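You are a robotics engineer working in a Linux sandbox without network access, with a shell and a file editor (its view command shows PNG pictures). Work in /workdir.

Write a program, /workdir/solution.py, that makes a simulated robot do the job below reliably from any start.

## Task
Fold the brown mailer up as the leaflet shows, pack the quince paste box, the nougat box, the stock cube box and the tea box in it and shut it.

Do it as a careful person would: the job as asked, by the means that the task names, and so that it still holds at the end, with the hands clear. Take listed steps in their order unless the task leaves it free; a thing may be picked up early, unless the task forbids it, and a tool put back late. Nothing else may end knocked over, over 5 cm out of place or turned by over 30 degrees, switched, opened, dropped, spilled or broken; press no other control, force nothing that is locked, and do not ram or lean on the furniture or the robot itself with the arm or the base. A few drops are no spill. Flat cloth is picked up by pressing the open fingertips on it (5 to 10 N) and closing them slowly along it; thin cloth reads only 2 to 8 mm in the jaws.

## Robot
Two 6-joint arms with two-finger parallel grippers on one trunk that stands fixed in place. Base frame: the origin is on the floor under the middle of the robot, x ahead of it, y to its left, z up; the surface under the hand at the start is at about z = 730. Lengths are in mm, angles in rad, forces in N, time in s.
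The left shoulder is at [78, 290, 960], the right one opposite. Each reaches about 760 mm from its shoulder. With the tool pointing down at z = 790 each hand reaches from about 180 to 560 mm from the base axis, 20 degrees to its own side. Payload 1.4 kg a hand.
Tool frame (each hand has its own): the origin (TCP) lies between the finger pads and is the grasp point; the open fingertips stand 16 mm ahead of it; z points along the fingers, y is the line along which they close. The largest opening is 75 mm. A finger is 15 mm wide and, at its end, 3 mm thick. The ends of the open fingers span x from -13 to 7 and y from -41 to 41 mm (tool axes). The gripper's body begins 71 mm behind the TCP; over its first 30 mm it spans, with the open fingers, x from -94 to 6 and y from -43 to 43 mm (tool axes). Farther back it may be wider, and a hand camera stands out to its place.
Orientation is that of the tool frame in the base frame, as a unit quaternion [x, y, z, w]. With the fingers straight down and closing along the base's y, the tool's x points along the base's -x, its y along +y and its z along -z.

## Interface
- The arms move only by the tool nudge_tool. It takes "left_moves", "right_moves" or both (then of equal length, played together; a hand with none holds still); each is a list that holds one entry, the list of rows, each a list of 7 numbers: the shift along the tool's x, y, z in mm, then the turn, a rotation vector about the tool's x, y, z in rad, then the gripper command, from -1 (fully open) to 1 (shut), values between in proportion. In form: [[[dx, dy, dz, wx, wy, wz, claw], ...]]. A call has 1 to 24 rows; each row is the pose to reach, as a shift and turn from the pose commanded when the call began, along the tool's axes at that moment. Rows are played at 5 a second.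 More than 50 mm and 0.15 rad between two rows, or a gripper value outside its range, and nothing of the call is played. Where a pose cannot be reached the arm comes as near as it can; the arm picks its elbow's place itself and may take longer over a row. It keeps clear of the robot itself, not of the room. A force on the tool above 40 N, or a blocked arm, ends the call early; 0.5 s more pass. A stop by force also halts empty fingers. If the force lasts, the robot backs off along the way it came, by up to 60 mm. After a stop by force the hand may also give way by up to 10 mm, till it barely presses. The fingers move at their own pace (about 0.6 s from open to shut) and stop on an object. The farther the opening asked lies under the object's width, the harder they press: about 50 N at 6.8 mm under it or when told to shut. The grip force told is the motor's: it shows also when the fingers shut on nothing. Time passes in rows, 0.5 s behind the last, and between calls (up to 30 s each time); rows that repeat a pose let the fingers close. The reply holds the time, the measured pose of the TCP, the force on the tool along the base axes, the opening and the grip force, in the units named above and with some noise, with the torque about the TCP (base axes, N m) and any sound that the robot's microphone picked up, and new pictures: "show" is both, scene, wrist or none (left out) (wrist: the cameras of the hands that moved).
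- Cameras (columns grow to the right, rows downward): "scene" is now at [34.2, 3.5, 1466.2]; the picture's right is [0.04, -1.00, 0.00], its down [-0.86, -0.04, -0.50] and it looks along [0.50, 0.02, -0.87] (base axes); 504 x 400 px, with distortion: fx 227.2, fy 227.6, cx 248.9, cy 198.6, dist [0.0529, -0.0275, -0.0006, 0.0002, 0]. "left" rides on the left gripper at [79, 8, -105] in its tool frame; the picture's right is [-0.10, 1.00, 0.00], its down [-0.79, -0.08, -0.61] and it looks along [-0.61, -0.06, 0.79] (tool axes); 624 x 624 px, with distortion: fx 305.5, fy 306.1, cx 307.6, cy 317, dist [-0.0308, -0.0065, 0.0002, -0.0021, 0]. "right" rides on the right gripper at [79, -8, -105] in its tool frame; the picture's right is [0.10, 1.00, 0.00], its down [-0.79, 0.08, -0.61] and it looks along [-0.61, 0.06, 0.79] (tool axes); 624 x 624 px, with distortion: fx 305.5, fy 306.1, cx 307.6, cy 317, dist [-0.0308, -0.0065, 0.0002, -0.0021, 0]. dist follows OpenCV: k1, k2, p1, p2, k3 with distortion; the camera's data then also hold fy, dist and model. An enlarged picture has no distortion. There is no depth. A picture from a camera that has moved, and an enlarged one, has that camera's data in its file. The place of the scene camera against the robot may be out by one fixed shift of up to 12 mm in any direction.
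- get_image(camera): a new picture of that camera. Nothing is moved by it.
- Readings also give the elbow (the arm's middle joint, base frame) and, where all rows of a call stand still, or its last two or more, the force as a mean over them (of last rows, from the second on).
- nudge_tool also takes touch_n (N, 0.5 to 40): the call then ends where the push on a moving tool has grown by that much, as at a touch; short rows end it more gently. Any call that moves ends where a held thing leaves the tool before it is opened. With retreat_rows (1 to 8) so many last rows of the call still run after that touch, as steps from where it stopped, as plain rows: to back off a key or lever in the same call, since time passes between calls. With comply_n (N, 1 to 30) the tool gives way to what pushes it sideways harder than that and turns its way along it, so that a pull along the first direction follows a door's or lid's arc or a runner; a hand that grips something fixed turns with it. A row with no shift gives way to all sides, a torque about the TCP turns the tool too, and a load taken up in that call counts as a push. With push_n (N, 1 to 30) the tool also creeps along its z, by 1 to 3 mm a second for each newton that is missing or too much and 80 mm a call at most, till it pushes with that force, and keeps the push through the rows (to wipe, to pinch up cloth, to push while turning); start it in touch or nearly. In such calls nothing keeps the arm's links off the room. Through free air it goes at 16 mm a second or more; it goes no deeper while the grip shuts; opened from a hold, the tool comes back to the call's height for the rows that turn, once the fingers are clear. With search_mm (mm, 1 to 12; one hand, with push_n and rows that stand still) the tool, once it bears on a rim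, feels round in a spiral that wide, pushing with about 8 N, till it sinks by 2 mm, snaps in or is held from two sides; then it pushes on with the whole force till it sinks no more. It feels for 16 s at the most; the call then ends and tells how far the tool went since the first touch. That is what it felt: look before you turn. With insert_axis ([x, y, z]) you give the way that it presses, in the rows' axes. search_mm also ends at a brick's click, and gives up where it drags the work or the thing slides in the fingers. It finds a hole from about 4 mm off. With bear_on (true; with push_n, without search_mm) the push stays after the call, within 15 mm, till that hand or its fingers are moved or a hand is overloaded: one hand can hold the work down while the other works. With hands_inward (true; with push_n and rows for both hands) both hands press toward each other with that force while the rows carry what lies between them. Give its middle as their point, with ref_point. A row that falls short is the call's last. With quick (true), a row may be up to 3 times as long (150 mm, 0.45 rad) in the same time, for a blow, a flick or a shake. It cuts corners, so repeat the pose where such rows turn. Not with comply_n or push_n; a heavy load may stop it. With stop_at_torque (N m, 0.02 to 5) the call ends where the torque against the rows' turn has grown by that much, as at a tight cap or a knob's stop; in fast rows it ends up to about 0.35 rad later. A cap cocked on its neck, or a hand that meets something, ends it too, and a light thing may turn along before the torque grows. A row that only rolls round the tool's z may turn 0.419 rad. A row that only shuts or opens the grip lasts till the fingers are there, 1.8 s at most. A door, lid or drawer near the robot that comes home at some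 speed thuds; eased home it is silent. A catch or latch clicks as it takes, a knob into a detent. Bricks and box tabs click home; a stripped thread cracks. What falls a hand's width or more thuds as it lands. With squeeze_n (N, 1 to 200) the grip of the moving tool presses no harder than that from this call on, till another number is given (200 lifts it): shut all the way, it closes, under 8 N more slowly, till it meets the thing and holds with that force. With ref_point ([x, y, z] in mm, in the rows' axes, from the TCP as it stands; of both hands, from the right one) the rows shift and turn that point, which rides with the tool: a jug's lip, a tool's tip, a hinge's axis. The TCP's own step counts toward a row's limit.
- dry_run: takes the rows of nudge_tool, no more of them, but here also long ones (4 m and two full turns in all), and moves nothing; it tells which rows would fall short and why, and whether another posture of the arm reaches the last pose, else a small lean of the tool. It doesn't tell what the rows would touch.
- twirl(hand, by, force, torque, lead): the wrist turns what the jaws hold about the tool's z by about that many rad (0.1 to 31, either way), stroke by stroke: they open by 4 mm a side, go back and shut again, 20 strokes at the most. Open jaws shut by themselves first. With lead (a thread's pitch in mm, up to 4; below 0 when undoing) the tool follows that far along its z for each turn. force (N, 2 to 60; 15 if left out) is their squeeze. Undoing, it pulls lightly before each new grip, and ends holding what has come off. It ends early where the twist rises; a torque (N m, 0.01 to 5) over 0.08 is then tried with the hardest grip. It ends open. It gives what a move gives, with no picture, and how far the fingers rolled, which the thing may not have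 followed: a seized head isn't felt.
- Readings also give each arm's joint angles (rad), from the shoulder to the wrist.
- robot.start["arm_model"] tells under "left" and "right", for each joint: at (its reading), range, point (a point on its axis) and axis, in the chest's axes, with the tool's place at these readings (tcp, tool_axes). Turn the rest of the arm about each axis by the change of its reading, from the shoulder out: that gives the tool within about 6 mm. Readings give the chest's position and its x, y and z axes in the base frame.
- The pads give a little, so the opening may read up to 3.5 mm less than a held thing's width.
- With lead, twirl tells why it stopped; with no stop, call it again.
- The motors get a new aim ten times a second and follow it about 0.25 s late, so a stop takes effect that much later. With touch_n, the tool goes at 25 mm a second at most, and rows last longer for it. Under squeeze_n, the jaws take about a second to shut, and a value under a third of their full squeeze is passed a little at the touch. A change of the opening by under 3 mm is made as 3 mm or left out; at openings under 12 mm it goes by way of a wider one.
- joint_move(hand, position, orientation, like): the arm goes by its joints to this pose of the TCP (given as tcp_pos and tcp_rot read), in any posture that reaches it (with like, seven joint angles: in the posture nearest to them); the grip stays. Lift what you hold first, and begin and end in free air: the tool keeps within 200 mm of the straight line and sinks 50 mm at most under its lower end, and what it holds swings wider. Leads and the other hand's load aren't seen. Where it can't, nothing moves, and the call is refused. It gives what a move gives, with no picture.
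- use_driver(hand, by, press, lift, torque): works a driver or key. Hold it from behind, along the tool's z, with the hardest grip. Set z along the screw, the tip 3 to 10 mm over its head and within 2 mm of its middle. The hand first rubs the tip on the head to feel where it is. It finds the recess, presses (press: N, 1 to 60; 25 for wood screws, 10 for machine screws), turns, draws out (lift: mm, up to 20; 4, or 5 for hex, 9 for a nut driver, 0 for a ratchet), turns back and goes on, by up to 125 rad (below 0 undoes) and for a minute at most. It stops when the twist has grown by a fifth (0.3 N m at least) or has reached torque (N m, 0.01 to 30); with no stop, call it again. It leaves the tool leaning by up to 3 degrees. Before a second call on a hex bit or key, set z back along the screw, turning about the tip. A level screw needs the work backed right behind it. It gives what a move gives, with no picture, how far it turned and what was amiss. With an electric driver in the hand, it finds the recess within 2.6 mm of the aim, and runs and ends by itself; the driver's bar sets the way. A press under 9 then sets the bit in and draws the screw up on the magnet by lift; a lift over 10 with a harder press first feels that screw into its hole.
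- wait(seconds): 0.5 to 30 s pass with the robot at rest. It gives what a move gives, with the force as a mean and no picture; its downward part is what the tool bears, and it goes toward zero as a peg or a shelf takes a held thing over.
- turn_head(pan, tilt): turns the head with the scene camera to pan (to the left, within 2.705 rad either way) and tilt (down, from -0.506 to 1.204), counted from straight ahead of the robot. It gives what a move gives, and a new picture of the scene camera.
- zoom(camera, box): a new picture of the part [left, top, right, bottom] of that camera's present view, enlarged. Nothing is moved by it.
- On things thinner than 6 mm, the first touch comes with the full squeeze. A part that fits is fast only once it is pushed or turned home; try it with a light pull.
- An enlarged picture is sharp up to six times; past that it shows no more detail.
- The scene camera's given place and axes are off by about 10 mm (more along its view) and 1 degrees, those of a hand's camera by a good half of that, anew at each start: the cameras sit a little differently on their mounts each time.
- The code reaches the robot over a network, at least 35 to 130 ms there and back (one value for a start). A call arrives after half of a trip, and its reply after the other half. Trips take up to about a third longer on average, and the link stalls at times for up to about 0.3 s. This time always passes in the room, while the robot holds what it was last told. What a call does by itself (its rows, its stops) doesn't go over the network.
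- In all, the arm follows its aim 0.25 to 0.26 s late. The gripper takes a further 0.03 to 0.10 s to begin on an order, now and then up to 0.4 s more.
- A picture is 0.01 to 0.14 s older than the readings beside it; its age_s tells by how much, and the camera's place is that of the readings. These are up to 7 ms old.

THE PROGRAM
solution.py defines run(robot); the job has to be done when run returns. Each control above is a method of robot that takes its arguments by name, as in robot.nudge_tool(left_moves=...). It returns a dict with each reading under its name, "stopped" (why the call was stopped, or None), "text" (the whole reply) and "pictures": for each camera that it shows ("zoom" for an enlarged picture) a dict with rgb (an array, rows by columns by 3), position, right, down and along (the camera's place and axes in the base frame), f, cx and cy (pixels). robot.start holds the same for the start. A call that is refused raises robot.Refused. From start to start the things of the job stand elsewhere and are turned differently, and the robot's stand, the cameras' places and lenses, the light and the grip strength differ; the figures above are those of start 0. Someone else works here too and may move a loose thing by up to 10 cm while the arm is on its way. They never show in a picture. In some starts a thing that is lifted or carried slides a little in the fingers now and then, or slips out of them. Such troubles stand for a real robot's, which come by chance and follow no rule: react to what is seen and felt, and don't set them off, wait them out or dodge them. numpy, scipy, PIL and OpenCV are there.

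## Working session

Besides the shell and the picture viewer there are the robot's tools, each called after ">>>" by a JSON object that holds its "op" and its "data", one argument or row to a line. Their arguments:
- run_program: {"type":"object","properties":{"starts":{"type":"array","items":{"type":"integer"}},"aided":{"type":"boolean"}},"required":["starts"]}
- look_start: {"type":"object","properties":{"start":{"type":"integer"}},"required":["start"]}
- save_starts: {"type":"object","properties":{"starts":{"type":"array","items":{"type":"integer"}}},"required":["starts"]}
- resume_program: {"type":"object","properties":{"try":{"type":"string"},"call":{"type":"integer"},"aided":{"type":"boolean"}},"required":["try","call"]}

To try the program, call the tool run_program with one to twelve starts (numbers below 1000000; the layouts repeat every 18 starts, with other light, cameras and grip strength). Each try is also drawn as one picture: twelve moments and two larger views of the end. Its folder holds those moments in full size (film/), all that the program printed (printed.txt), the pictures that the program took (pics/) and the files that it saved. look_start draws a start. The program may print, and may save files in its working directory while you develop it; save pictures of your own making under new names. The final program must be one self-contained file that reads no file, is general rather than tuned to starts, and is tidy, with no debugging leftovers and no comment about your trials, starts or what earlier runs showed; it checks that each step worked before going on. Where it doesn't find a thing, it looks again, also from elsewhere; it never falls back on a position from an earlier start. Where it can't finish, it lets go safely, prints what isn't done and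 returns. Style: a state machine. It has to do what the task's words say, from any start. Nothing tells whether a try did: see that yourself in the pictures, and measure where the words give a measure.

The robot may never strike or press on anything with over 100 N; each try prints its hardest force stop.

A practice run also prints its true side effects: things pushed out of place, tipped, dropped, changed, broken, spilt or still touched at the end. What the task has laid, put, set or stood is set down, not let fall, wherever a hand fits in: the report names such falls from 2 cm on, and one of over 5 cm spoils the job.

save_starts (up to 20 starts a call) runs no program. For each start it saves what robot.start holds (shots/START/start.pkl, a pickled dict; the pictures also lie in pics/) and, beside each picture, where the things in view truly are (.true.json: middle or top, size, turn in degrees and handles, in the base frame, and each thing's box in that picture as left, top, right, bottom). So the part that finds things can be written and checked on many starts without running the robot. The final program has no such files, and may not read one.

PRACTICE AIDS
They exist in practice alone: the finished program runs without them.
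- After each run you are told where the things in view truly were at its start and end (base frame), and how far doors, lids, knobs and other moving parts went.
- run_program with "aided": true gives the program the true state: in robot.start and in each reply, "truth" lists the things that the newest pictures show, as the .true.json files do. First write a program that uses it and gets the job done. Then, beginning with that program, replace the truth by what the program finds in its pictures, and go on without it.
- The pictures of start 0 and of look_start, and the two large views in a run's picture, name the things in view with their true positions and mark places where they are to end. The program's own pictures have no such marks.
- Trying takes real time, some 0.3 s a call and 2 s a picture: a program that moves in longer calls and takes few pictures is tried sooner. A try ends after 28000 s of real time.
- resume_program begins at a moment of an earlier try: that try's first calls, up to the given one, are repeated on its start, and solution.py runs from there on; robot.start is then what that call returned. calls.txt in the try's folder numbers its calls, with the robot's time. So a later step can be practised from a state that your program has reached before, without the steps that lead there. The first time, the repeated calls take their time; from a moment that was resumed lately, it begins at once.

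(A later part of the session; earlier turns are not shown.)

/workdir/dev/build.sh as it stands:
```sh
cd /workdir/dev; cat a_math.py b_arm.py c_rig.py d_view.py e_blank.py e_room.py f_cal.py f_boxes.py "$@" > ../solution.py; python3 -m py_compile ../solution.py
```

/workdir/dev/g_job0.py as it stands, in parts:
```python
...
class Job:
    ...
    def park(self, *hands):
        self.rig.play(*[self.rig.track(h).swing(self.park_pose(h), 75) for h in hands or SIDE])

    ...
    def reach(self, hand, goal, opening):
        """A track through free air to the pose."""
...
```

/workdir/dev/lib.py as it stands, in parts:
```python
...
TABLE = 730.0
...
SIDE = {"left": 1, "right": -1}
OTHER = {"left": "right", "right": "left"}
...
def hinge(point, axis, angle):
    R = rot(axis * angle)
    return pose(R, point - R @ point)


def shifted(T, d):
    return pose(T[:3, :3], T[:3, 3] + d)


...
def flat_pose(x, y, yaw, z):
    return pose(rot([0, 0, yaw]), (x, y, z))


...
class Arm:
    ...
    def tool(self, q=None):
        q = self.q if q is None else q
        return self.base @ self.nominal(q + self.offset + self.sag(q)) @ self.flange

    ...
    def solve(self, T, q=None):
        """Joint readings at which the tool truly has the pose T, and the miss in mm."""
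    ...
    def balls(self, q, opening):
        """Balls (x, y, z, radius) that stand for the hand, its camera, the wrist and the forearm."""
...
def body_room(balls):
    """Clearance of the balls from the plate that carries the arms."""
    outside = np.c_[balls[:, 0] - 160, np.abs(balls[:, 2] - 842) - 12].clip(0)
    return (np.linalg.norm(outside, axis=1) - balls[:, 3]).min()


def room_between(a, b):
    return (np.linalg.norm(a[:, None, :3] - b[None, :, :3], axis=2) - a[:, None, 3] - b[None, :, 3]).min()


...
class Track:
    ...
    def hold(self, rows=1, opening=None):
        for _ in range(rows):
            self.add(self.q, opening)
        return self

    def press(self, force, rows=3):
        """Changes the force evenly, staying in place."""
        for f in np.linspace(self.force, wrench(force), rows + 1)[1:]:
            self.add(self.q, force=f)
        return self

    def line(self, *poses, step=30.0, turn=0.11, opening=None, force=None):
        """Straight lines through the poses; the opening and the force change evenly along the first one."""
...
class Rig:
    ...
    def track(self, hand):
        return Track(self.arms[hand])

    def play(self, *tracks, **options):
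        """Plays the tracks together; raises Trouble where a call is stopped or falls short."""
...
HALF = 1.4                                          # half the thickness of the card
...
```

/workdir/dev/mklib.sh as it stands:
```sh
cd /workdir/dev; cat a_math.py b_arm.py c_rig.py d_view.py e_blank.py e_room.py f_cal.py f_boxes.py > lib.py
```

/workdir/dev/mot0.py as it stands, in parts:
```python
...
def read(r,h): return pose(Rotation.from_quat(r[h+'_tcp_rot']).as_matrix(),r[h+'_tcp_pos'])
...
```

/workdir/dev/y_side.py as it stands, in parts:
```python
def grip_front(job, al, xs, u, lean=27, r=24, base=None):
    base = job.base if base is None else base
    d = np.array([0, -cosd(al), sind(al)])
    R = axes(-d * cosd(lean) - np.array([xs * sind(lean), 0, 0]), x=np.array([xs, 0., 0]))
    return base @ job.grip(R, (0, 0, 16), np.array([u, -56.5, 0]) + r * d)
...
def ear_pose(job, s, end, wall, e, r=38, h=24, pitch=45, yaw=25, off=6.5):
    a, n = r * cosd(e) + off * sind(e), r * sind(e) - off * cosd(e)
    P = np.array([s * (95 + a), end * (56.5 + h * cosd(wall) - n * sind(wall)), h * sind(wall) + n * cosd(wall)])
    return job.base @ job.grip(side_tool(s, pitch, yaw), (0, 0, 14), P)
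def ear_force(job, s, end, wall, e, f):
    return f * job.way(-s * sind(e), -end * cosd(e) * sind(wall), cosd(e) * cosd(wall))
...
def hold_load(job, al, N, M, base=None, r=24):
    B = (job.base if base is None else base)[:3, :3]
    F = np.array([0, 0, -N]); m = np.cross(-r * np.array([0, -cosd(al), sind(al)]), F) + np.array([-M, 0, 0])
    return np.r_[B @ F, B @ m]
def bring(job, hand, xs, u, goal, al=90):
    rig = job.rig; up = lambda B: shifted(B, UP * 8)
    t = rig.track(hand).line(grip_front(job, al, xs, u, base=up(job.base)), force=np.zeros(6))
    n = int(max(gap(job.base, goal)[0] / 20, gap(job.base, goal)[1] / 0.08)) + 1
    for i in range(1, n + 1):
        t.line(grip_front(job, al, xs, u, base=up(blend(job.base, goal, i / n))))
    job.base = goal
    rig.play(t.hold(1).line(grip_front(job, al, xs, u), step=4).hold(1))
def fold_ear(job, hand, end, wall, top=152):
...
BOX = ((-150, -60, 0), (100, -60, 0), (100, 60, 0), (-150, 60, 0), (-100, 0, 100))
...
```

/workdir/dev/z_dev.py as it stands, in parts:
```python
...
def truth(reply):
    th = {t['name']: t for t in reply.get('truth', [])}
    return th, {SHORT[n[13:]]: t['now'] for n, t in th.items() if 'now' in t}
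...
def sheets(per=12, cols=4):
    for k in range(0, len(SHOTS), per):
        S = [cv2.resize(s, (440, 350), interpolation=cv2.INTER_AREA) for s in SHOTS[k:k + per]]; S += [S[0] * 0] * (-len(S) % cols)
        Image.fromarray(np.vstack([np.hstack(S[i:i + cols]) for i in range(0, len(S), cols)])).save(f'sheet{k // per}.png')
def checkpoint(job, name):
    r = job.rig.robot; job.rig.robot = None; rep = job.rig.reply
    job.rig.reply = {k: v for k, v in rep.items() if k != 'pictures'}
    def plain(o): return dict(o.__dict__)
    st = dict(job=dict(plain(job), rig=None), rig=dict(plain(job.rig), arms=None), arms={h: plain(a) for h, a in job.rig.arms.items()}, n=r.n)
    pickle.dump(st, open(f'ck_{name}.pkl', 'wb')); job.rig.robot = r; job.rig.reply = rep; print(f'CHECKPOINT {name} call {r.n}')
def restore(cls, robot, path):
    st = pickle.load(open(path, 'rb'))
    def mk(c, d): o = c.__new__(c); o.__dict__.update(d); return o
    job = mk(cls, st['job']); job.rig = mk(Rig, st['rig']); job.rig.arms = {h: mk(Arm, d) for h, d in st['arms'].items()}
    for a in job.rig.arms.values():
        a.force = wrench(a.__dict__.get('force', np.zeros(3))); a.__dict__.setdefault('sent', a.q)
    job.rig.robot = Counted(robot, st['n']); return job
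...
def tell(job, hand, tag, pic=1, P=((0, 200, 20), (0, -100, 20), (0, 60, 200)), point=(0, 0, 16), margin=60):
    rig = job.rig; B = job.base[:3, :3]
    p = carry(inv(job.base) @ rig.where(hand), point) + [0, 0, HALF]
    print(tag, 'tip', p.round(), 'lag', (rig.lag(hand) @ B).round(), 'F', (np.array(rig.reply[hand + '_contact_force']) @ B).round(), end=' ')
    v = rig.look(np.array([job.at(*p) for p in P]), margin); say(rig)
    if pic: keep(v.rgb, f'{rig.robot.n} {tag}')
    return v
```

```bash
cd /workdir/dev; cat > x23.py <<'EOF'
def prop_ear(job, hand, top=-120):
    rig = job.rig; s = -SIDE[hand]
    wall = lambda e: np.interp(-e, (0, 60), (66, 78))
    P = lambda e, off=-6.5: ear_pose(job, s, 1, wall(e), e, pitch=32, yaw=np.interp(-e, (60, 110), (0, -12)), off=off, h=30)
    A = P(0, -22)
    t = job.reach(hand, shifted(A, job.way(s * 55, 0, 35)), 0).line(A, step=15)
    for e in np.linspace(0, top, 9):
        t.line(P(e), force=ear_force(job, s, 1, wall(e), e, -3 * min(1, -e / 20)))
    rig.play(t.hold(1)); tell(job, hand, f'prop', 1, BOX2)
    t = rig.track(hand)
    for e in (-100, -80, -60, -40):
        t.line(P(e), force=ear_force(job, s, 1, wall(e), e, min(0, (e + 65) / 30)))
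    rig.play(t.line(shifted(P(-40), job.way(s * 55, 0, 35)))); tell(job, hand, 'out', 1, BOX2)
    job.angles[hand + ' back ear'] = -60
BOX2 = ((150, -60, 0), (-100, -60, 0), (-100, 60, 0), (150, 120, 0), (100, 60, 100))
def run(robot):
    job = restore(Job, robot, '/workdir/runs/037_start11/ck_up.pkl'); rig = job.rig
    try:
        at, way = job.at, job.way
        P = lambda x, y, psi: flat_pose(x, y, math.radians(psi - 90), TABLE + HALF)
        job.angles = {'front': 90, 'back': 66}
        bring(job, 'left', 1, 0, P(400, 110, -40))
        rig.play(rig.track('left').press(hold_load(job, 90, 10, 150)).hold(1)); tell(job, 'left', 'held', 0, BOX2)
        prop_ear(job, 'right')
        job.park('right')
        rig.play(rig.track('left').line(grip_front(job, 62, 1, 0), force=np.zeros(6)).hold(3, 30).line(grip_front(job, 62, 1, 0, r=90))); job.park('left'); tell(job, 'left', 'free', 1, BOX2)
        job.angles['front'] = 62
        checkpoint(job, 'free')
        rig.play(job.reach('right', grip_front(job, 62, 1, 45, r=85), 40).line(grip_front(job, 62, 1, 45), step=12).hold(1).hold(4, 0))
        assert rig.reply['right_gripper_width'] > 1; job.angles['front'] = 90
        rig.play(rig.track('right').line(grip_front(job, 90, 1, 45), force=hold_load(job, 90, 4, 150)))
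        bring(job, 'right', 1, 45, P(400, 0, 0))
        rig.play(rig.track('right').press(hold_load(job, 90, 10, 150)).hold(1)); tell(job, 'right', 'held', 1, BOX)
        fold_ear(job, 'left', -1, 90)
        checkpoint(job, 'held')
        for al, N, M in ((93, 13, 400), (96, 13, 600), (98, 13, 900)):
            rig.play(rig.track('right').line(grip_front(job, al, 1, 45), force=hold_load(job, 90, N, M)).hold(2)); tell(job, 'right', f'al{al}', 1, BOX)
    finally:
        sheets()
EOF
sh build.sh g_job0.py z_dev.py y_roll.py y_side.py x23.py
```

```text
(no output)
```

>>> {"op": "resume_program", "data": {
  "try": "037_start11",
  "call": 101,
  "aided": true
}}

```text
start 11: the program crashed; ended at 230 s after 4 calls; force stops 0; side effects: ob box front is still touched; picture: runs/043_start11/film.png
truly, at the start (base frame, mm): brown mailer middle [392.0, 9.0, 731.0], turned -80.0 degrees; quince paste box middle [584.0, 423.0, 739.0], turned 153.0 degrees; brown mailer inside top [396.0, 10.0, 733.0], turned -80.0 degrees; nougat box middle [426.0, -305.0, 739.0], turned -129.0 degrees; stock cube box middle [591.0, 259.0, 739.0], turned -99.0 degrees; tea box middle [580.0, -180.0, 739.0], turned -139.0 degrees; brown mailer left inner wall middle [360.0, 197.0, 731.0], turned to 0.0 degrees (shut 90.0, open 0.0); brown mailer left wall top middle [365.0, 166.0, 731.0], turned to 0.0 degrees (shut 90.0, open 0.0); brown mailer left outer wall middle [370.0, 135.0, 731.0], turned to -0.0 degrees (shut 90.0, open 0.0); brown mailer left front ear middle [289.0, 113.0, 731.0], turned to -0.0 degrees (shut 90.0, open 0.0); brown mailer left back ear middle [454.0, 142.0, 731.0], turned to 0.0 degrees (shut 90.0, open 0.0); brown mailer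 right front ear middle [330.0, -123.0, 731.0], turned to -0.0 degrees (shut 90.0, open 0.0); brown mailer front wall middle [309.0, -5.0, 731.0], turned to 0.0 degrees (shut 90.0, open 0.0); brown mailer right outer wall middle [414.0, -116.0, 731.0], turned to -0.0 degrees (shut 90.0, open 0.0); brown mailer left lid wing middle [541.0, 145.0, 731.0], turned to 0.0 degrees (shut 90.0, open 0.0); brown mailer right wall top middle [419.0, -147.0, 731.0], turned to 0.0 degrees (shut 90.0, open 0.0)
truly, at the end (base frame, mm): brown mailer middle [400.0, 108.0, 731.0], turned -130.0 degrees; quince paste box middle [462.0, 429.0, 739.0], turned -180.0 degrees; brown mailer inside top [403.0, 105.0, 733.0], turned -130.0 degrees; nougat box middle [328.0, -437.0, 739.0], turned 180.0 degrees; stock cube box middle [323.0, 429.0, 739.0], turned 180.0 degrees; tea box middle [472.0, -438.0, 739.0], turned -180.0 degrees; brown mailer front wall middle [356.0, 145.0, 760.0], turned to 88.7 degrees (shut 90.0, open 0.0); brown mailer right inner wall middle [278.0, -38.0, 732.0], turned to -0.0 degrees (shut 90.0, open 0.0); brown mailer right back ear middle [375.0, -27.0, 756.0], turned to 0.3 degrees (shut 90.0, open 0.0); brown mailer right wall top middle [298.0, -14.0, 732.0], turned to 0.0 degrees (shut 90.0, open 0.0); brown mailer right lid wing middle [410.0, -41.0, 834.0], turned to 0.1 degrees (shut 90.0, open 0.0); brown mailer right front ear middle [279.0, 53.0, 759.0], turned to 0.0 degrees (shut 90.0, open 0.0); brown mailer right outer wall middle [319.0, 10.0, 732.0], turned to 0.3 degrees (shut 90.0, open 0.0); brown mailer back wall middle [453.0, 64.0, 758.0], turned to 65.5 degrees (shut 90.0, open 0.0); brown mailer left front ear middle [433.0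, 236.0, 759.0], turned to 0.0 degrees (shut 90.0, open 0.0); brown mailer left outer wall middle [482.0, 205.0, 732.0], turned to 0.7 degrees (shut 90.0, open 0.0)
truly, parts that move: brown mailer left inner wall turns from 90 (shut) to 0 (open) degrees: 0 at the start, 0 to 0 on the way, 0 at the end; brown mailer left wall top turns from 90 (shut) to 0 (open) degrees: 0 at the start, 0 to 0 on the way, 0 at the end; brown mailer left outer wall turns from 90 (shut) to 0 (open) degrees: -0 at the start, -0 to 0.8 on the way, 0.7 at the end; brown mailer left front ear turns from 90 (shut) to 0 (open) degrees: -0 at the start, -0 to -0 on the way, 0 at the end; brown mailer left back ear turns from 90 (shut) to 0 (open) degrees: 0 at the start, 0 to 0.1 on the way, 0.1 at the end; brown mailer right front ear turns from 90 (shut) to 0 (open) degrees: -0 at the start, -0 to -0 on the way, 0 at the end; brown mailer front wall turns from 90 (shut) to 0 (open) degrees: 0 at the start, 0 to 90.8 on the way, 88.7 at the end; brown mailer right outer wall turns from 90 (shut) to 0 (open) degrees: -0 at the start, -0 to 0.3 on the way, 0.3 at the end
held tip [  2. -55.  26.] lag [2. 1. 0.] F [ 0. -2. 12.] [104]  [400.0, 108.0, 731.0] -130.0 0 back=66 front=89
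   <105> right hand out of reach, approached as far as the arm can: row 17 (row 17: the arm would meet the robot's body; short by 3.0 mm and 0.017 rad)
Traceback (most recent call last):
  File "solution.py", line 1002, in run
    prop_ear(job, 'right')
    ~~~~~~~~^^^^^^^^^^^^^^
  File "solution.py", line 987, in prop_ear
    rig.play(t.hold(1)); tell(job, hand, f'prop', 1, BOX2)
    ~~~~~~~~^^^^^^^^^^^
  File "solution.py", line 352, in play
    raise Trouble(f"a move was cut short: {self.reply['stopped'] or short[0]}")
<run_path>.Trouble: a move was cut short: right hand out of reach, approached as far as the arm can: row 17 (row 17: the arm would meet the robot's body; short by 3.0 mm and 0.017 rad)
```

View /workdir/runs/043_start11/sheet0.png

```text
The path /workdir/runs/043_start11/sheet0.png does not exist. Please provide a valid path.
```

```bash
cd /workdir/dev; sh mklib.sh; cat > r7.py <<'EOF'
from lib import *
for f in ('g_job0.py','z_dev.py','y_side.py'): exec(open(f).read())
class Rb: start={}; Refused=Exception
job=restore(Job,Rb,'/workdir/runs/037_start11/ck_up.pkl'); rig=job.rig
job.base=flat_pose(400,110,math.radians(-130),TABLE+HALF); job.angles={'front':90,'back':66}
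L=rig.arms['left']; L.q=L.solve(grip_front(job,90,1,0))[0]
s=1
wall = lambda e: np.interp(-e, (0, 60), (66, 78))
P = lambda e, off=-6.5: ear_pose(job, s, 1, wall(e), e, pitch=32, yaw=np.interp(-e, (60, 110), (0, -12)), off=off, h=30)
A=P(0,-22)
t = job.reach('right', shifted(A, job.way(s * 55, 0, 35)), 0).line(A, step=15)
for e in np.linspace(0,-120,9): t.line(P(e))
for i,(q,o,f) in enumerate(t.rows):
    b=t.arm.balls(q,0); out=np.c_[b[:,0]-160,np.abs(b[:,2]-842)-12].clip(0); k=np.argmin(np.linalg.norm(out,axis=1)-b[:,3])
    print(i+1,np.degrees(q),t.arm.tool(q)[:3,3],round(body_room(b)),k,b[k],round(room_between(b,L.balls(L.q,3))))
EOF
python3 r7.py
```

```text
1 [-27.5   5.2 103.5  65.6  91.5 -24.8] [ 297.3 -441.4  956.8] 162 0 [ 299.  -441.3  946.9    5. ] 433
2 [-22.8  -0.9 110.6  59.7  90.6 -20. ] [ 301.8 -412.8  952. ] 165 0 [ 304.9 -412.9  942.1    5. ] 407
3 [-18.1  -7.  117.7  53.8  89.7 -15.1] [ 303.5 -384.5  945.9] 161 28 [ 200.7 -388.3 1027.9   18. ] 379
4 [-13.4 -13.1 124.8  47.9  88.8 -10.3] [ 302.8 -356.9  938.5] 142 28 [ 193.6 -362.2 1010.6   18. ] 353
5 [ -8.7 -19.2 131.9  42.   87.9  -5.5] [ 300. -330.  930.] 122 28 [ 185.3 -338.2  991.8   18. ] 330
6 [ -5.8 -15.2 134.6  32.7  86.4   1.6] [ 323.4 -310.9  910.2] 103 28 [ 205.9 -317.3  966.3   18. ] 313
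7 [ -3.  -11.3 137.4  23.4  84.9   8.6] [ 342.7 -289.5  891.2] 91 28 [ 223.2 -294.4  942.4   18. ] 292
8 [ -0.1  -7.3 140.1  14.1  83.3  15.7] [ 357.7 -266.4  873.3] 84 28 [ 236.7 -270.1  920.5   18. ] 271
9 [  2.7  -3.4 142.8   4.8  81.8  22.7] [ 368.2 -242.2  857. ] 80 28 [ 246.1 -245.1  901.1   18. ] 251
10 [  5.5   0.6 145.6  -4.5  80.2  29.8] [ 374.3 -217.5  842.5] 78 28 [ 251.5 -220.   884.5   18. ] 233
11 [  8.4   4.6 148.3 -13.8  78.7  36.8] [ 375.9 -192.9  830.2] 76 28 [ 252.7 -195.6  871.    18. ] 216
12 [ 11.2   8.5 151.  -23.1  77.1  43.9] [ 373.3 -168.9  820.2] 72 28 [ 250.  -172.4  860.8   18. ] 194
13 [ 14.   12.5 153.7 -32.3  75.6  50.9] [ 366.7 -146.1  812.8] 66 28 [ 243.6 -151.1  854.    18. ] 173
14 [ 16.9  16.4 156.5 -41.6  74.1  58. ] [ 356.5 -125.   808. ] 56 28 [ 233.8 -132.3  850.8   18. ] 156
15 [ 19.7  20.4 159.2 -50.9  72.5  65. ] [ 343.2 -105.8  805.9] 43 28 [ 221.2 -116.4  851.    18. ] 144
16 [ 22.6  24.3 161.9 -60.2  71.   72.1] [327.  -88.8 806.7] 28 28 [ 206.3 -103.6  854.5   18. ] 128
17 [ 25.4  28.3 164.7 -69.5  69.4  79.1] [308.7 -74.4 810.2] 13 28 [189.7 -94.3 861.3  18. ] 107
18 [ 26.6  31.5 162.2 -70.6  70.5  79.9] [315.8 -65.9 803.1] 19 28 [196.9 -85.8 854.6  18. ] 103
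19 [ 27.8  34.5 159.6 -71.2  71.4  80.6] [322.9 -57.5 796.1] 26 28 [204.  -77.3 847.8  18. ] 101
20 [ 28.8  37.2 156.9 -71.5  72.3  81.2] [329.9 -49.1 789.1] 33 28 [211.2 -68.8 841.   18. ] 100
21 [ 29.8  39.8 154.2 -71.6  73.   81.8] [337.  -40.7 782.1] 40 28 [218.4 -60.3 834.3  18. ] 91
22 [ 30.7  42.2 151.4 -71.4  73.8  82.3] [344.1 -32.2 775.1] 44 31 [ 237.6 -199.   904.3   48. ] 80
23 [ 27.7  44.  149.7 -71.   71.4  80.5] [354.9 -41.3 768.8] 50 31 [ 247.4 -205.1  898.6   48. ] 85
24 [ 26.1  45.  148.8 -70.7  70.   79.6] [360.7 -46.6 765.5] 54 31 [ 252.6 -208.8  895.7   48. ] 89
25 [ 24.8  45.6 147.4 -69.6  68.9  78.7] [368.2 -50.  763.2] 59 31 [ 259.8 -210.8  893.8   48. ] 91
26 [ 23.8  45.9 145.6 -67.9  68.2  78.1] [376.8 -51.1 762. ] 67 31 [ 268.2 -211.   893.    48. ] 91
27 [ 23.4  46.  143.5 -65.8  67.8  77.8] [385.7 -49.7 762. ] 75 31 [ 277.  -209.1  893.2   48. ] 89
28 [ 21.6  46.9 139.  -60.5  62.9  76.1] [395.9 -47.1 760.8] 95 31 [ 297.3 -208.8  892.4   48. ] 94
29 [ 20.6  48.  134.2 -55.3  58.6  74.7] [405.  -42.1 760.2] 113 31 [ 317.  -206.2  891.7   48. ] 98
30 [ 20.1  49.3 129.4 -50.2  54.8  73.6] [412.5 -35.1 760. ] 126 28 [303.3 -77.1 819.8  18. ] 100
31 [ 20.9  50.  126.8 -48.1  54.3  73.9] [417.4 -26.4 760.5] 132 28 [309.5 -70.6 821.1  18. ] 95
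```

```bash
cd /workdir/dev; sed -i 's/P(400, 110, -40)/P(440, 110, -40)/' x23.py; sh build.sh g_job0.py z_dev.py y_roll.py y_side.py x23.py
```

```text
(no output)
```

>>> {"op": "resume_program", "data": {
  "try": "037_start11",
  "call": 101,
  "aided": true
}}

```text
start 11: the program ran to its end; ended at 275 s after 29 calls; force stops 0; side effects: ob box front is still touched; picture: runs/044_start11/film.png
truly, at the start (base frame, mm): brown mailer middle [392.0, 9.0, 731.0], turned -80.0 degrees; quince paste box middle [584.0, 423.0, 739.0], turned 153.0 degrees; brown mailer inside top [396.0, 10.0, 733.0], turned -80.0 degrees; nougat box middle [426.0, -305.0, 739.0], turned -129.0 degrees; stock cube box middle [591.0, 259.0, 739.0], turned -99.0 degrees; tea box middle [580.0, -180.0, 739.0], turned -139.0 degrees; brown mailer left inner wall middle [360.0, 197.0, 731.0], turned to 0.0 degrees (shut 90.0, open 0.0); brown mailer left wall top middle [365.0, 166.0, 731.0], turned to 0.0 degrees (shut 90.0, open 0.0); brown mailer left outer wall middle [370.0, 135.0, 731.0], turned to -0.0 degrees (shut 90.0, open 0.0); brown mailer left front ear middle [289.0, 113.0, 731.0], turned to -0.0 degrees (shut 90.0, open 0.0); brown mailer left back ear middle [454.0, 142.0, 731.0], turned to 0.0 degrees (shut 90.0, open 0.0); brown mailer right front ear middle [330.0, -123.0, 731.0], turned to -0.0 degrees (shut 90.0, open 0.0); brown mailer front wall middle [309.0, -5.0, 731.0], turned to 0.0 degrees (shut 90.0, open 0.0); brown mailer right outer wall middle [414.0, -116.0, 731.0], turned to -0.0 degrees (shut 90.0, open 0.0); brown mailer left lid wing middle [541.0, 145.0, 731.0], turned to 0.0 degrees (shut 90.0, open 0.0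); brown mailer right wall top middle [419.0, -147.0, 731.0], turned to 0.0 degrees (shut 90.0, open 0.0)
truly, at the end (base frame, mm): brown mailer middle [401.0, 5.0, 732.0], turned -90.0 degrees; quince paste box middle [462.0, 429.0, 739.0], turned -180.0 degrees; brown mailer inside top [405.0, 5.0, 734.0], turned -90.0 degrees; stock cube box middle [323.0, 429.0, 739.0], turned 180.0 degrees; brown mailer front wall middle [346.0, 5.0, 761.0], turned to 92.6 degrees (shut 90.0, open 0.0); brown mailer right front ear middle [347.0, -115.0, 760.0], turned to 0.0 degrees (shut 90.0, open 0.0); brown mailer left inner wall middle [400.0, 195.0, 733.0], turned to -0.0 degrees (shut 90.0, open 0.0); brown mailer left wall top middle [401.0, 164.0, 733.0], turned to -0.0 degrees (shut 90.0, open 0.0); brown mailer right outer wall middle [402.0, -122.0, 732.0], turned to 0.5 degrees (shut 90.0, open 0.0); brown mailer left front ear middle [371.0, 101.0, 758.0], turned to 88.3 degrees (shut 90.0, open 0.0); brown mailer left outer wall middle [401.0, 132.0, 732.0], turned to 0.5 degrees (shut 90.0, open 0.0); brown mailer right wall top middle [402.0, -154.0, 733.0], turned to 0.0 degrees (shut 90.0, open 0.0); brown mailer back wall middle [479.0, 6.0, 750.0], turned to 41.8 degrees (shut 90.0, open 0.0); brown mailer left back ear middle [478.0, 125.0, 749.0], turned to 0.1 degrees (shut 90.0, open 0.0); brown mailer right back ear middle [479.0, -114.0, 749.0], turned to -1.4 degrees (shut 90.0, open 0.0); brown mailer right inner wall middle [402.0, -185.0, 733.0], turned to -0.0 degrees (shut 90.0, open 0.0)
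truly, parts that move: brown mailer left inner wall turns from 90 (shut) to 0 (open) degrees: 0 at the start, 0 to 0 on the way, -0 at the end; brown mailer left wall top turns from 90 (shut) to 0 (open) degrees: 0 at the start, 0 to 0 on the way, -0 at the end; brown mailer left outer wall turns from 90 (shut) to 0 (open) degrees: -0 at the start, -0 to 0.8 on the way, 0.5 at the end; brown mailer left front ear turns from 90 (shut) to 0 (open) degrees: -0 at the start, -0 to 168.2 on the way, 88.3 at the end; brown mailer left back ear turns from 90 (shut) to 0 (open) degrees: 0 at the start, 0 to 0.1 on the way, 0.1 at the end; brown mailer right front ear turns from 90 (shut) to 0 (open) degrees: -0 at the start, -0 to -0 on the way, 0 at the end; brown mailer front wall turns from 90 (shut) to 0 (open) degrees: 0 at the start, 0 to 92.6 on the way, 92.6 at the end; brown mailer right outer wall turns from 90 (shut) to 0 (open) degrees: -0 at the start, -0 to 0.6 on the way, 0.5 at the end
held tip [  2. -55.  25.] lag [2. 2. 0.] F [-1. -1. 11.] [104]  [441.0, 107.0, 731.0] -130.0 0 back=65 front=88
prop tip [82. 97. 25.] lag [ 2. -1.  3.] F [6. 1. 3.] [107]  [444.0, 114.0, 731.0] -126.0 0 back=23 front=89 Rbe=-2
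out tip [183.  82.  58.] lag [ 1. -2. -1.] F [-1. -1. -2.] [109]  [444.0, 113.0, 731.0] -127.0 0 back=39 front=89 Rbe=-2
free tip [-177. -347.  213.] lag [ 3. -0. -1.] F [ 2. -1. -1.] [113]  [440.0, 111.0, 731.0] -129.0 0 front=62
CHECKPOINT free call 113
held tip [ 45. -56.  26.] lag [-0.  0.  0.] F [-2. -0. 11.] [119]  [401.0, 6.0, 732.0] -89.0 0 back=42 front=89 Rbe=-1
ear-1 tip [-65. -34.  24.] lag [-2. -2.  0.] F [-2.  4. -2.] [122]  [401.0, 5.0, 731.0] -89.0 0 back=42 front=89 Lfe=168
out tip [-177.  -30.   78.] lag [-2. -1. -1.] F [ 0. -0. -1.] [124]  [401.0, 5.0, 731.0] -89.0 0 back=42 front=89 Lfe=88
CHECKPOINT held call 124
al93 tip [ 45. -55.  25.] lag [ 0. -0. -0.] F [-0. -1. 13.] [126]  [401.0, 5.0, 731.0] -89.0 0 back=42 front=92 Lfe=88
al96 tip [ 45. -56.  25.] lag [ 0. -1.  0.] F [ 1. -4. 14.] [128]  [401.0, 5.0, 731.0] -89.0 0 back=42 front=93 Lfe=88
al98 tip [ 44. -56.  27.] lag [-1. -2.  1.] F [ 1. -5. 14.] [130]  [401.0, 5.0, 732.0] -90.0 1 back=42 front=93 Lfe=88
```

View /workdir/runs/044_start11/sheet0.png

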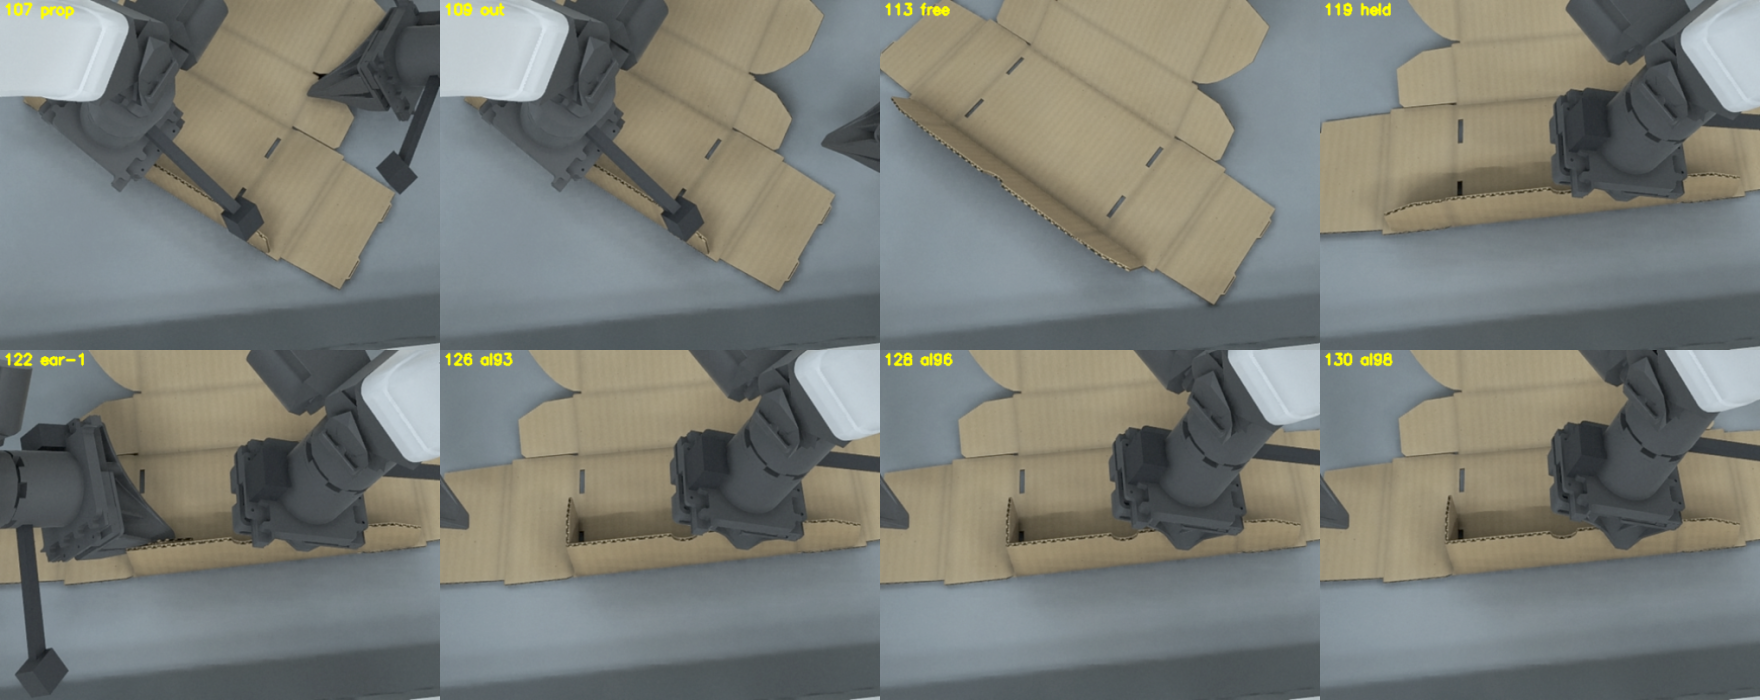

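```bash
cd /workdir/runs; grep -ho "[A-Za-z]*=-[0-9]*" */printed.txt | sort | uniq -c | sort -t= -k2 -n | head -30; ls 044_start11 044_start11/film; cat 044_start11/calls.txt | sed -n '100,110p' | cut -c1-200
```

```text
      1 tuck=-140
      1 tuck=-125
      1 tuck=-105
      1 tuck=-74
      5 tuck=-73
      1 tuck=-72
      1 front=-48
      1 front=-40
      1 tuck=-10
      1 Lwing=-7
      1 Rwing=-7
      1 front=-7
      1 tuck=-7
      2 Lwing=-6
      2 Rwing=-6
      3 front=-6
      1 Lwing=-5
      1 Rwing=-5
      1 tuck=-5
      2 Lbe=-5
      2 Rbe=-5
      2 front=-5
      2 Lwing=-4
      2 Rwing=-4
      1 Lwing=-3
      1 Rbe=-3
      1 Rwing=-3
      1 tuck=-3
      4 front=-3
      1 Lwing=-2
044_start11:
calls.txt
ck_free.pkl
ck_held.pkl
film
film.png
pics
printed.txt
sheet0.png
solution.py

044_start11/film:
00_219s.png
01_219s.png
02_231s.png
03_231s.png
04_246s.png
05_246s.png
06_260s.png
07_260s.png
08_275s.png
09_275s.png
10_275s.png
11_275s.png
100 219.2 s nudge_tool
101 219.3 s zoom
102 224.1 s nudge_tool
103 225.5 s nudge_tool
104 225.5 s zoom
105 231.2 s nudge_tool
106 233.6 s nudge_tool
107 233.7 s zoom
108 235.7 s nudge_tool
109 235.7 s zoom
110 239.7 s nudge_tool
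```

```bash
cd /workdir/dev; python3 - <<'EOF'
s=open('x23.py').read()
a=s.index('def prop_ear'); b=s.index('BOX2 = ')
s='''def prop_ear(job, hand, top=-120, al=46, tau=11):
    rig = job.rig; s = -SIDE[hand]; holder = OTHER[hand]; flat = job.base
    rig.play(rig.track(holder).line(grip_front(job, al, 1, 0), force=hold_load(job, al, 9, -50)).hold(1)); tell(job, holder, 'tilted', 0, BOX2)
    job.base = flat @ hinge(np.array([0, -56.5, 0]), np.array([1., 0, 0]), math.radians(tau))
    wall = lambda e: 63
    P = lambda e, off=-6.5: ear_pose(job, s, 1, wall(e), e, pitch=30, yaw=np.interp(-e, (60, 110), (0, -12)), off=off, h=19, r=40)
    A = P(0, -20)
    t = job.reach(hand, shifted(A, job.way(s * 45, 0, 35)), 0).line(A, step=15)
    for e in np.linspace(0, top, 9):
        t.line(P(e), force=ear_force(job, s, 1, wall(e), e, -2.2 * min(1, -e / 20)))
        if e in (-30, -60): rig.play(t.hold(1)); tell(job, hand, f'prop{e}', 1, BOX2); t = rig.track(hand)
    rig.play(t.hold(1)); tell(job, hand, f'prop', 1, BOX2)
    t = rig.track(hand)
    for e in (-100, -80, -60, -40):
        t.line(P(e), force=ear_force(job, s, 1, wall(e), e, min(0, (e + 65) / 30)))
    rig.play(t.line(shifted(P(-40), job.way(s * 45, 0, 35)))); tell(job, hand, 'out', 1, BOX2)
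    job.angles[hand + ' back ear'] = -60; job.base = flat
'''+s[b:]
open('x23.py','w').write(s)
EOF
sh build.sh g_job0.py z_dev.py y_roll.py y_side.py x23.py
```

```text
(no output)
```

>>> {"op": "resume_program", "data": {
  "try": "037_start11",
  "call": 101,
  "aided": true
}}

```text
start 11: the program ran to its end; ended at 278 s after 35 calls; force stops 0; side effects: ob box front is still touched; picture: runs/045_start11/film.png
truly, at the start (base frame, mm): brown mailer middle [392.0, 9.0, 731.0], turned -80.0 degrees; quince paste box middle [584.0, 423.0, 739.0], turned 153.0 degrees; brown mailer inside top [396.0, 10.0, 733.0], turned -80.0 degrees; nougat box middle [426.0, -305.0, 739.0], turned -129.0 degrees; stock cube box middle [591.0, 259.0, 739.0], turned -99.0 degrees; tea box middle [580.0, -180.0, 739.0], turned -139.0 degrees; brown mailer left inner wall middle [360.0, 197.0, 731.0], turned to 0.0 degrees (shut 90.0, open 0.0); brown mailer left wall top middle [365.0, 166.0, 731.0], turned to 0.0 degrees (shut 90.0, open 0.0); brown mailer left outer wall middle [370.0, 135.0, 731.0], turned to -0.0 degrees (shut 90.0, open 0.0); brown mailer left front ear middle [289.0, 113.0, 731.0], turned to -0.0 degrees (shut 90.0, open 0.0); brown mailer left back ear middle [454.0, 142.0, 731.0], turned to 0.0 degrees (shut 90.0, open 0.0); brown mailer right front ear middle [330.0, -123.0, 731.0], turned to -0.0 degrees (shut 90.0, open 0.0); brown mailer front wall middle [309.0, -5.0, 731.0], turned to 0.0 degrees (shut 90.0, open 0.0); brown mailer right outer wall middle [414.0, -116.0, 731.0], turned to -0.0 degrees (shut 90.0, open 0.0); brown mailer left lid wing middle [541.0, 145.0, 731.0], turned to 0.0 degrees (shut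 90.0, open 0.0); brown mailer right wall top middle [419.0, -147.0, 731.0], turned to 0.0 degrees (shut 90.0, open 0.0)
truly, at the end (base frame, mm): brown mailer middle [401.0, 10.0, 732.0], turned -90.0 degrees; quince paste box middle [462.0, 429.0, 739.0], turned -180.0 degrees; brown mailer inside top [405.0, 10.0, 733.0], turned -90.0 degrees; stock cube box middle [323.0, 429.0, 739.0], turned 180.0 degrees; brown mailer front wall middle [346.0, 10.0, 760.0], turned to 92.6 degrees (shut 90.0, open 0.0); brown mailer right front ear middle [346.0, -110.0, 759.0], turned to 0.0 degrees (shut 90.0, open 0.0); brown mailer left inner wall middle [401.0, 200.0, 732.0], turned to -0.0 degrees (shut 90.0, open 0.0); brown mailer left wall top middle [401.0, 169.0, 732.0], turned to -0.0 degrees (shut 90.0, open 0.0); brown mailer right outer wall middle [401.0, -117.0, 732.0], turned to 0.2 degrees (shut 90.0, open 0.0); brown mailer left front ear middle [371.0, 106.0, 758.0], turned to 88.6 degrees (shut 90.0, open 0.0); brown mailer left outer wall middle [401.0, 137.0, 732.0], turned to 0.2 degrees (shut 90.0, open 0.0); brown mailer right wall top middle [401.0, -149.0, 732.0], turned to 0.0 degrees (shut 90.0, open 0.0); brown mailer left back ear middle [474.0, 130.0, 753.0], turned to 0.1 degrees (shut 90.0, open 0.0); brown mailer back wall middle [475.0, 10.0, 755.0], turned to 54.0 degrees (shut 90.0, open 0.0); brown mailer right back ear middle [474.0, -109.0, 753.0], turned to -1.4 degrees (shut 90.0, open 0.0); brown mailer right inner wall middle [401.0, -180.0, 732.0], turned to -0.0 degrees (shut 90.0, open 0.0)
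truly, parts that move: brown mailer left inner wall turns from 90 (shut) to 0 (open) degrees: 0 at the start, 0 to 0 on the way, -0 at the end; brown mailer left wall top turns from 90 (shut) to 0 (open) degrees: 0 at the start, 0 to 0 on the way, -0 at the end; brown mailer left outer wall turns from 90 (shut) to 0 (open) degrees: -0 at the start, -0 to 0.8 on the way, 0.2 at the end; brown mailer left front ear turns from 90 (shut) to 0 (open) degrees: -0 at the start, -0 to 167.7 on the way, 88.6 at the end; brown mailer left back ear turns from 90 (shut) to 0 (open) degrees: 0 at the start, 0 to 0.1 on the way, 0.1 at the end; brown mailer right front ear turns from 90 (shut) to 0 (open) degrees: -0 at the start, -0 to -0 on the way, 0 at the end; brown mailer front wall turns from 90 (shut) to 0 (open) degrees: 0 at the start, 0 to 92.6 on the way, 92.6 at the end; brown mailer right outer wall turns from 90 (shut) to 0 (open) degrees: -0 at the start, -0 to 0.3 on the way, 0.2 at the end
held tip [  2. -54.  25.] lag [2. 2. 0.] F [ 0.  1. 12.] [104]  [441.0, 107.0, 731.0] -130.0 0 back=65 front=89
tilted tip [  1. -76.  15.] lag [ 1. -2. -4.] F [1. 2. 7.] [106]  [440.0, 108.0, 732.0] -130.0 0 back=65 front=45
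prop-30.0 tip [128.  86.  13.] lag [-3.  7.  2.] F [ 0. -1.  2.] [109]  [440.0, 108.0, 731.0] -130.0 0 back=54 front=45 Rbe=-7
prop-60.0 tip [113.  99.  10.] lag [-6.  6.  7.] F [ 0. -1.  2.] [111]  [440.0, 108.0, 731.0] -130.0 0 back=42 front=45 Rbe=-4
prop tip [81. 95.  5.] lag [ 3. -3.  5.] F [4. 0. 3.] [113]  [445.0, 120.0, 731.0] -127.0 0 back=33 front=45 Rbe=-2 Rwing=-4
out tip [174.  82.  43.] lag [ 1. -2.  0.] F [-2. -1. -0.] [115]  [444.0, 119.0, 732.0] -127.0 0 back=50 front=45 Rbe=-1 Rwing=-1
free tip [-177. -347.  214.] lag [ 3. -0. -1.] F [ 2.  0. -2.] [119]  [447.0, 111.0, 731.0] -128.0 0 front=58
CHECKPOINT free call 119
held tip [ 45. -56.  27.] lag [-1.  0.  2.] F [-1. -0. 13.] [125]  [401.0, 10.0, 731.0] -90.0 0 back=54 front=89 Rbe=-1 Rwing=-1
ear-1 tip [-64. -32.  25.] lag [-1.  1.  1.] F [-2.  4. -1.] [128]  [401.0, 10.0, 731.0] -90.0 0 back=54 front=89 Lfe=168
out tip [-176.  -31.   79.] lag [-1. -2.  0.] F [ 1. -0. -2.] [130]  [401.0, 10.0, 731.0] -90.0 0 back=54 front=89 Lfe=89
CHECKPOINT held call 130
al93 tip [ 45. -56.  27.] lag [-0. -0.  2.] F [-1. -0. 14.] [132]  [401.0, 10.0, 731.0] -90.0 0 back=54 front=92 Lfe=89
al96 tip [ 45. -56.  27.] lag [-0. -2.  2.] F [ 2. -4. 16.] [134]  [401.0, 10.0, 731.0] -90.0 0 back=54 front=93 Lfe=89
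al98 tip [ 44. -56.  27.] lag [-1. -3.  2.] F [ 0. -4. 14.] [136]  [401.0, 10.0, 732.0] -90.0 0 back=54 front=93 Lfe=89
```

View /workdir/runs/045_start11/sheet0.png

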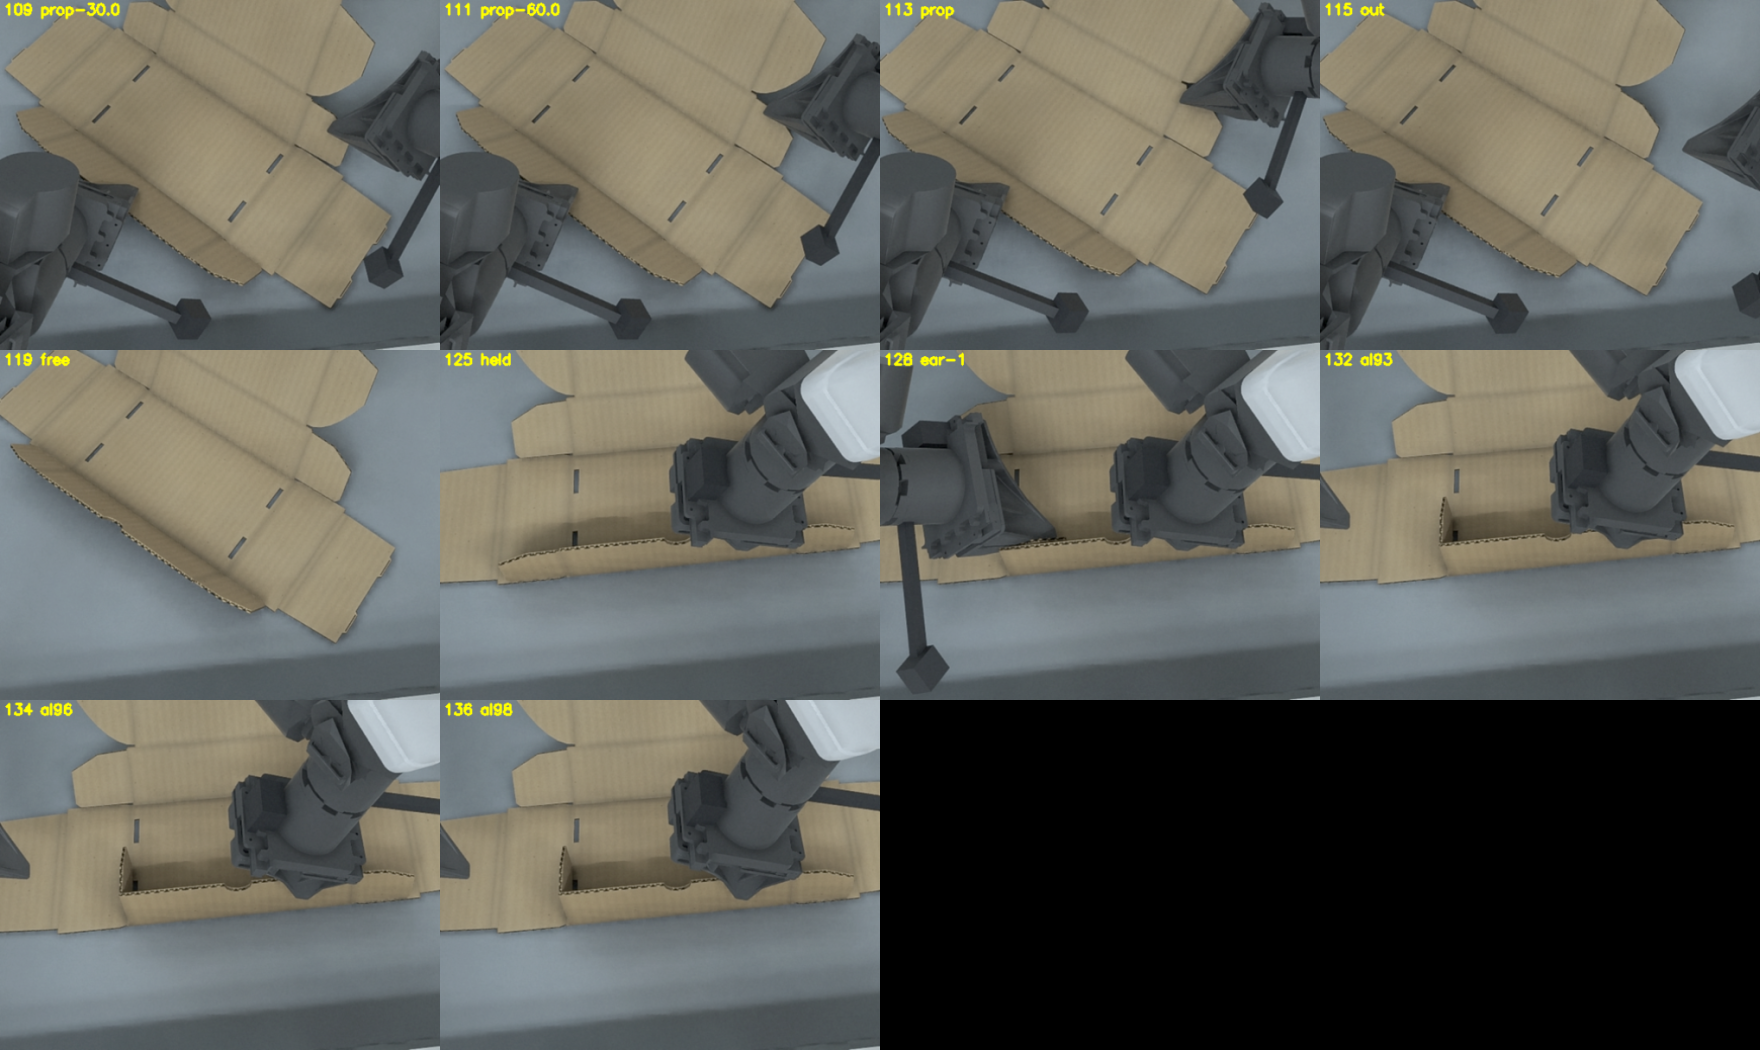

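```bash
cd /workdir/dev; python3 - <<'EOF'
s=open('x23.py').read()
s=s.replace("""    rig.play(rig.track(holder).line(grip_front(job, al, 1, 0), force=hold_load(job, al, 9, -50)).hold(1)); tell(job, holder, 'tilted', 0, BOX2)
""","""    for al in (40, 34, 28, 22):
        rig.play(rig.track(holder).line(grip_front(job, al, 1, 0), force=hold_load(job, al, 6, -150)).hold(1)); tell(job, holder, f'tilted{al}', 0, BOX2)
        tau = truth(rig.robot.last)[0]['brown mailer']['tilt']
        if tau > 8: break
""")
s=s.replace("        job.park('right')\n","        return\n        job.park('right')\n")
open('x23.py','w').write(s)
EOF
sh build.sh g_job0.py z_dev.py y_roll.py y_side.py x23.py
```

```text
(no output)
```

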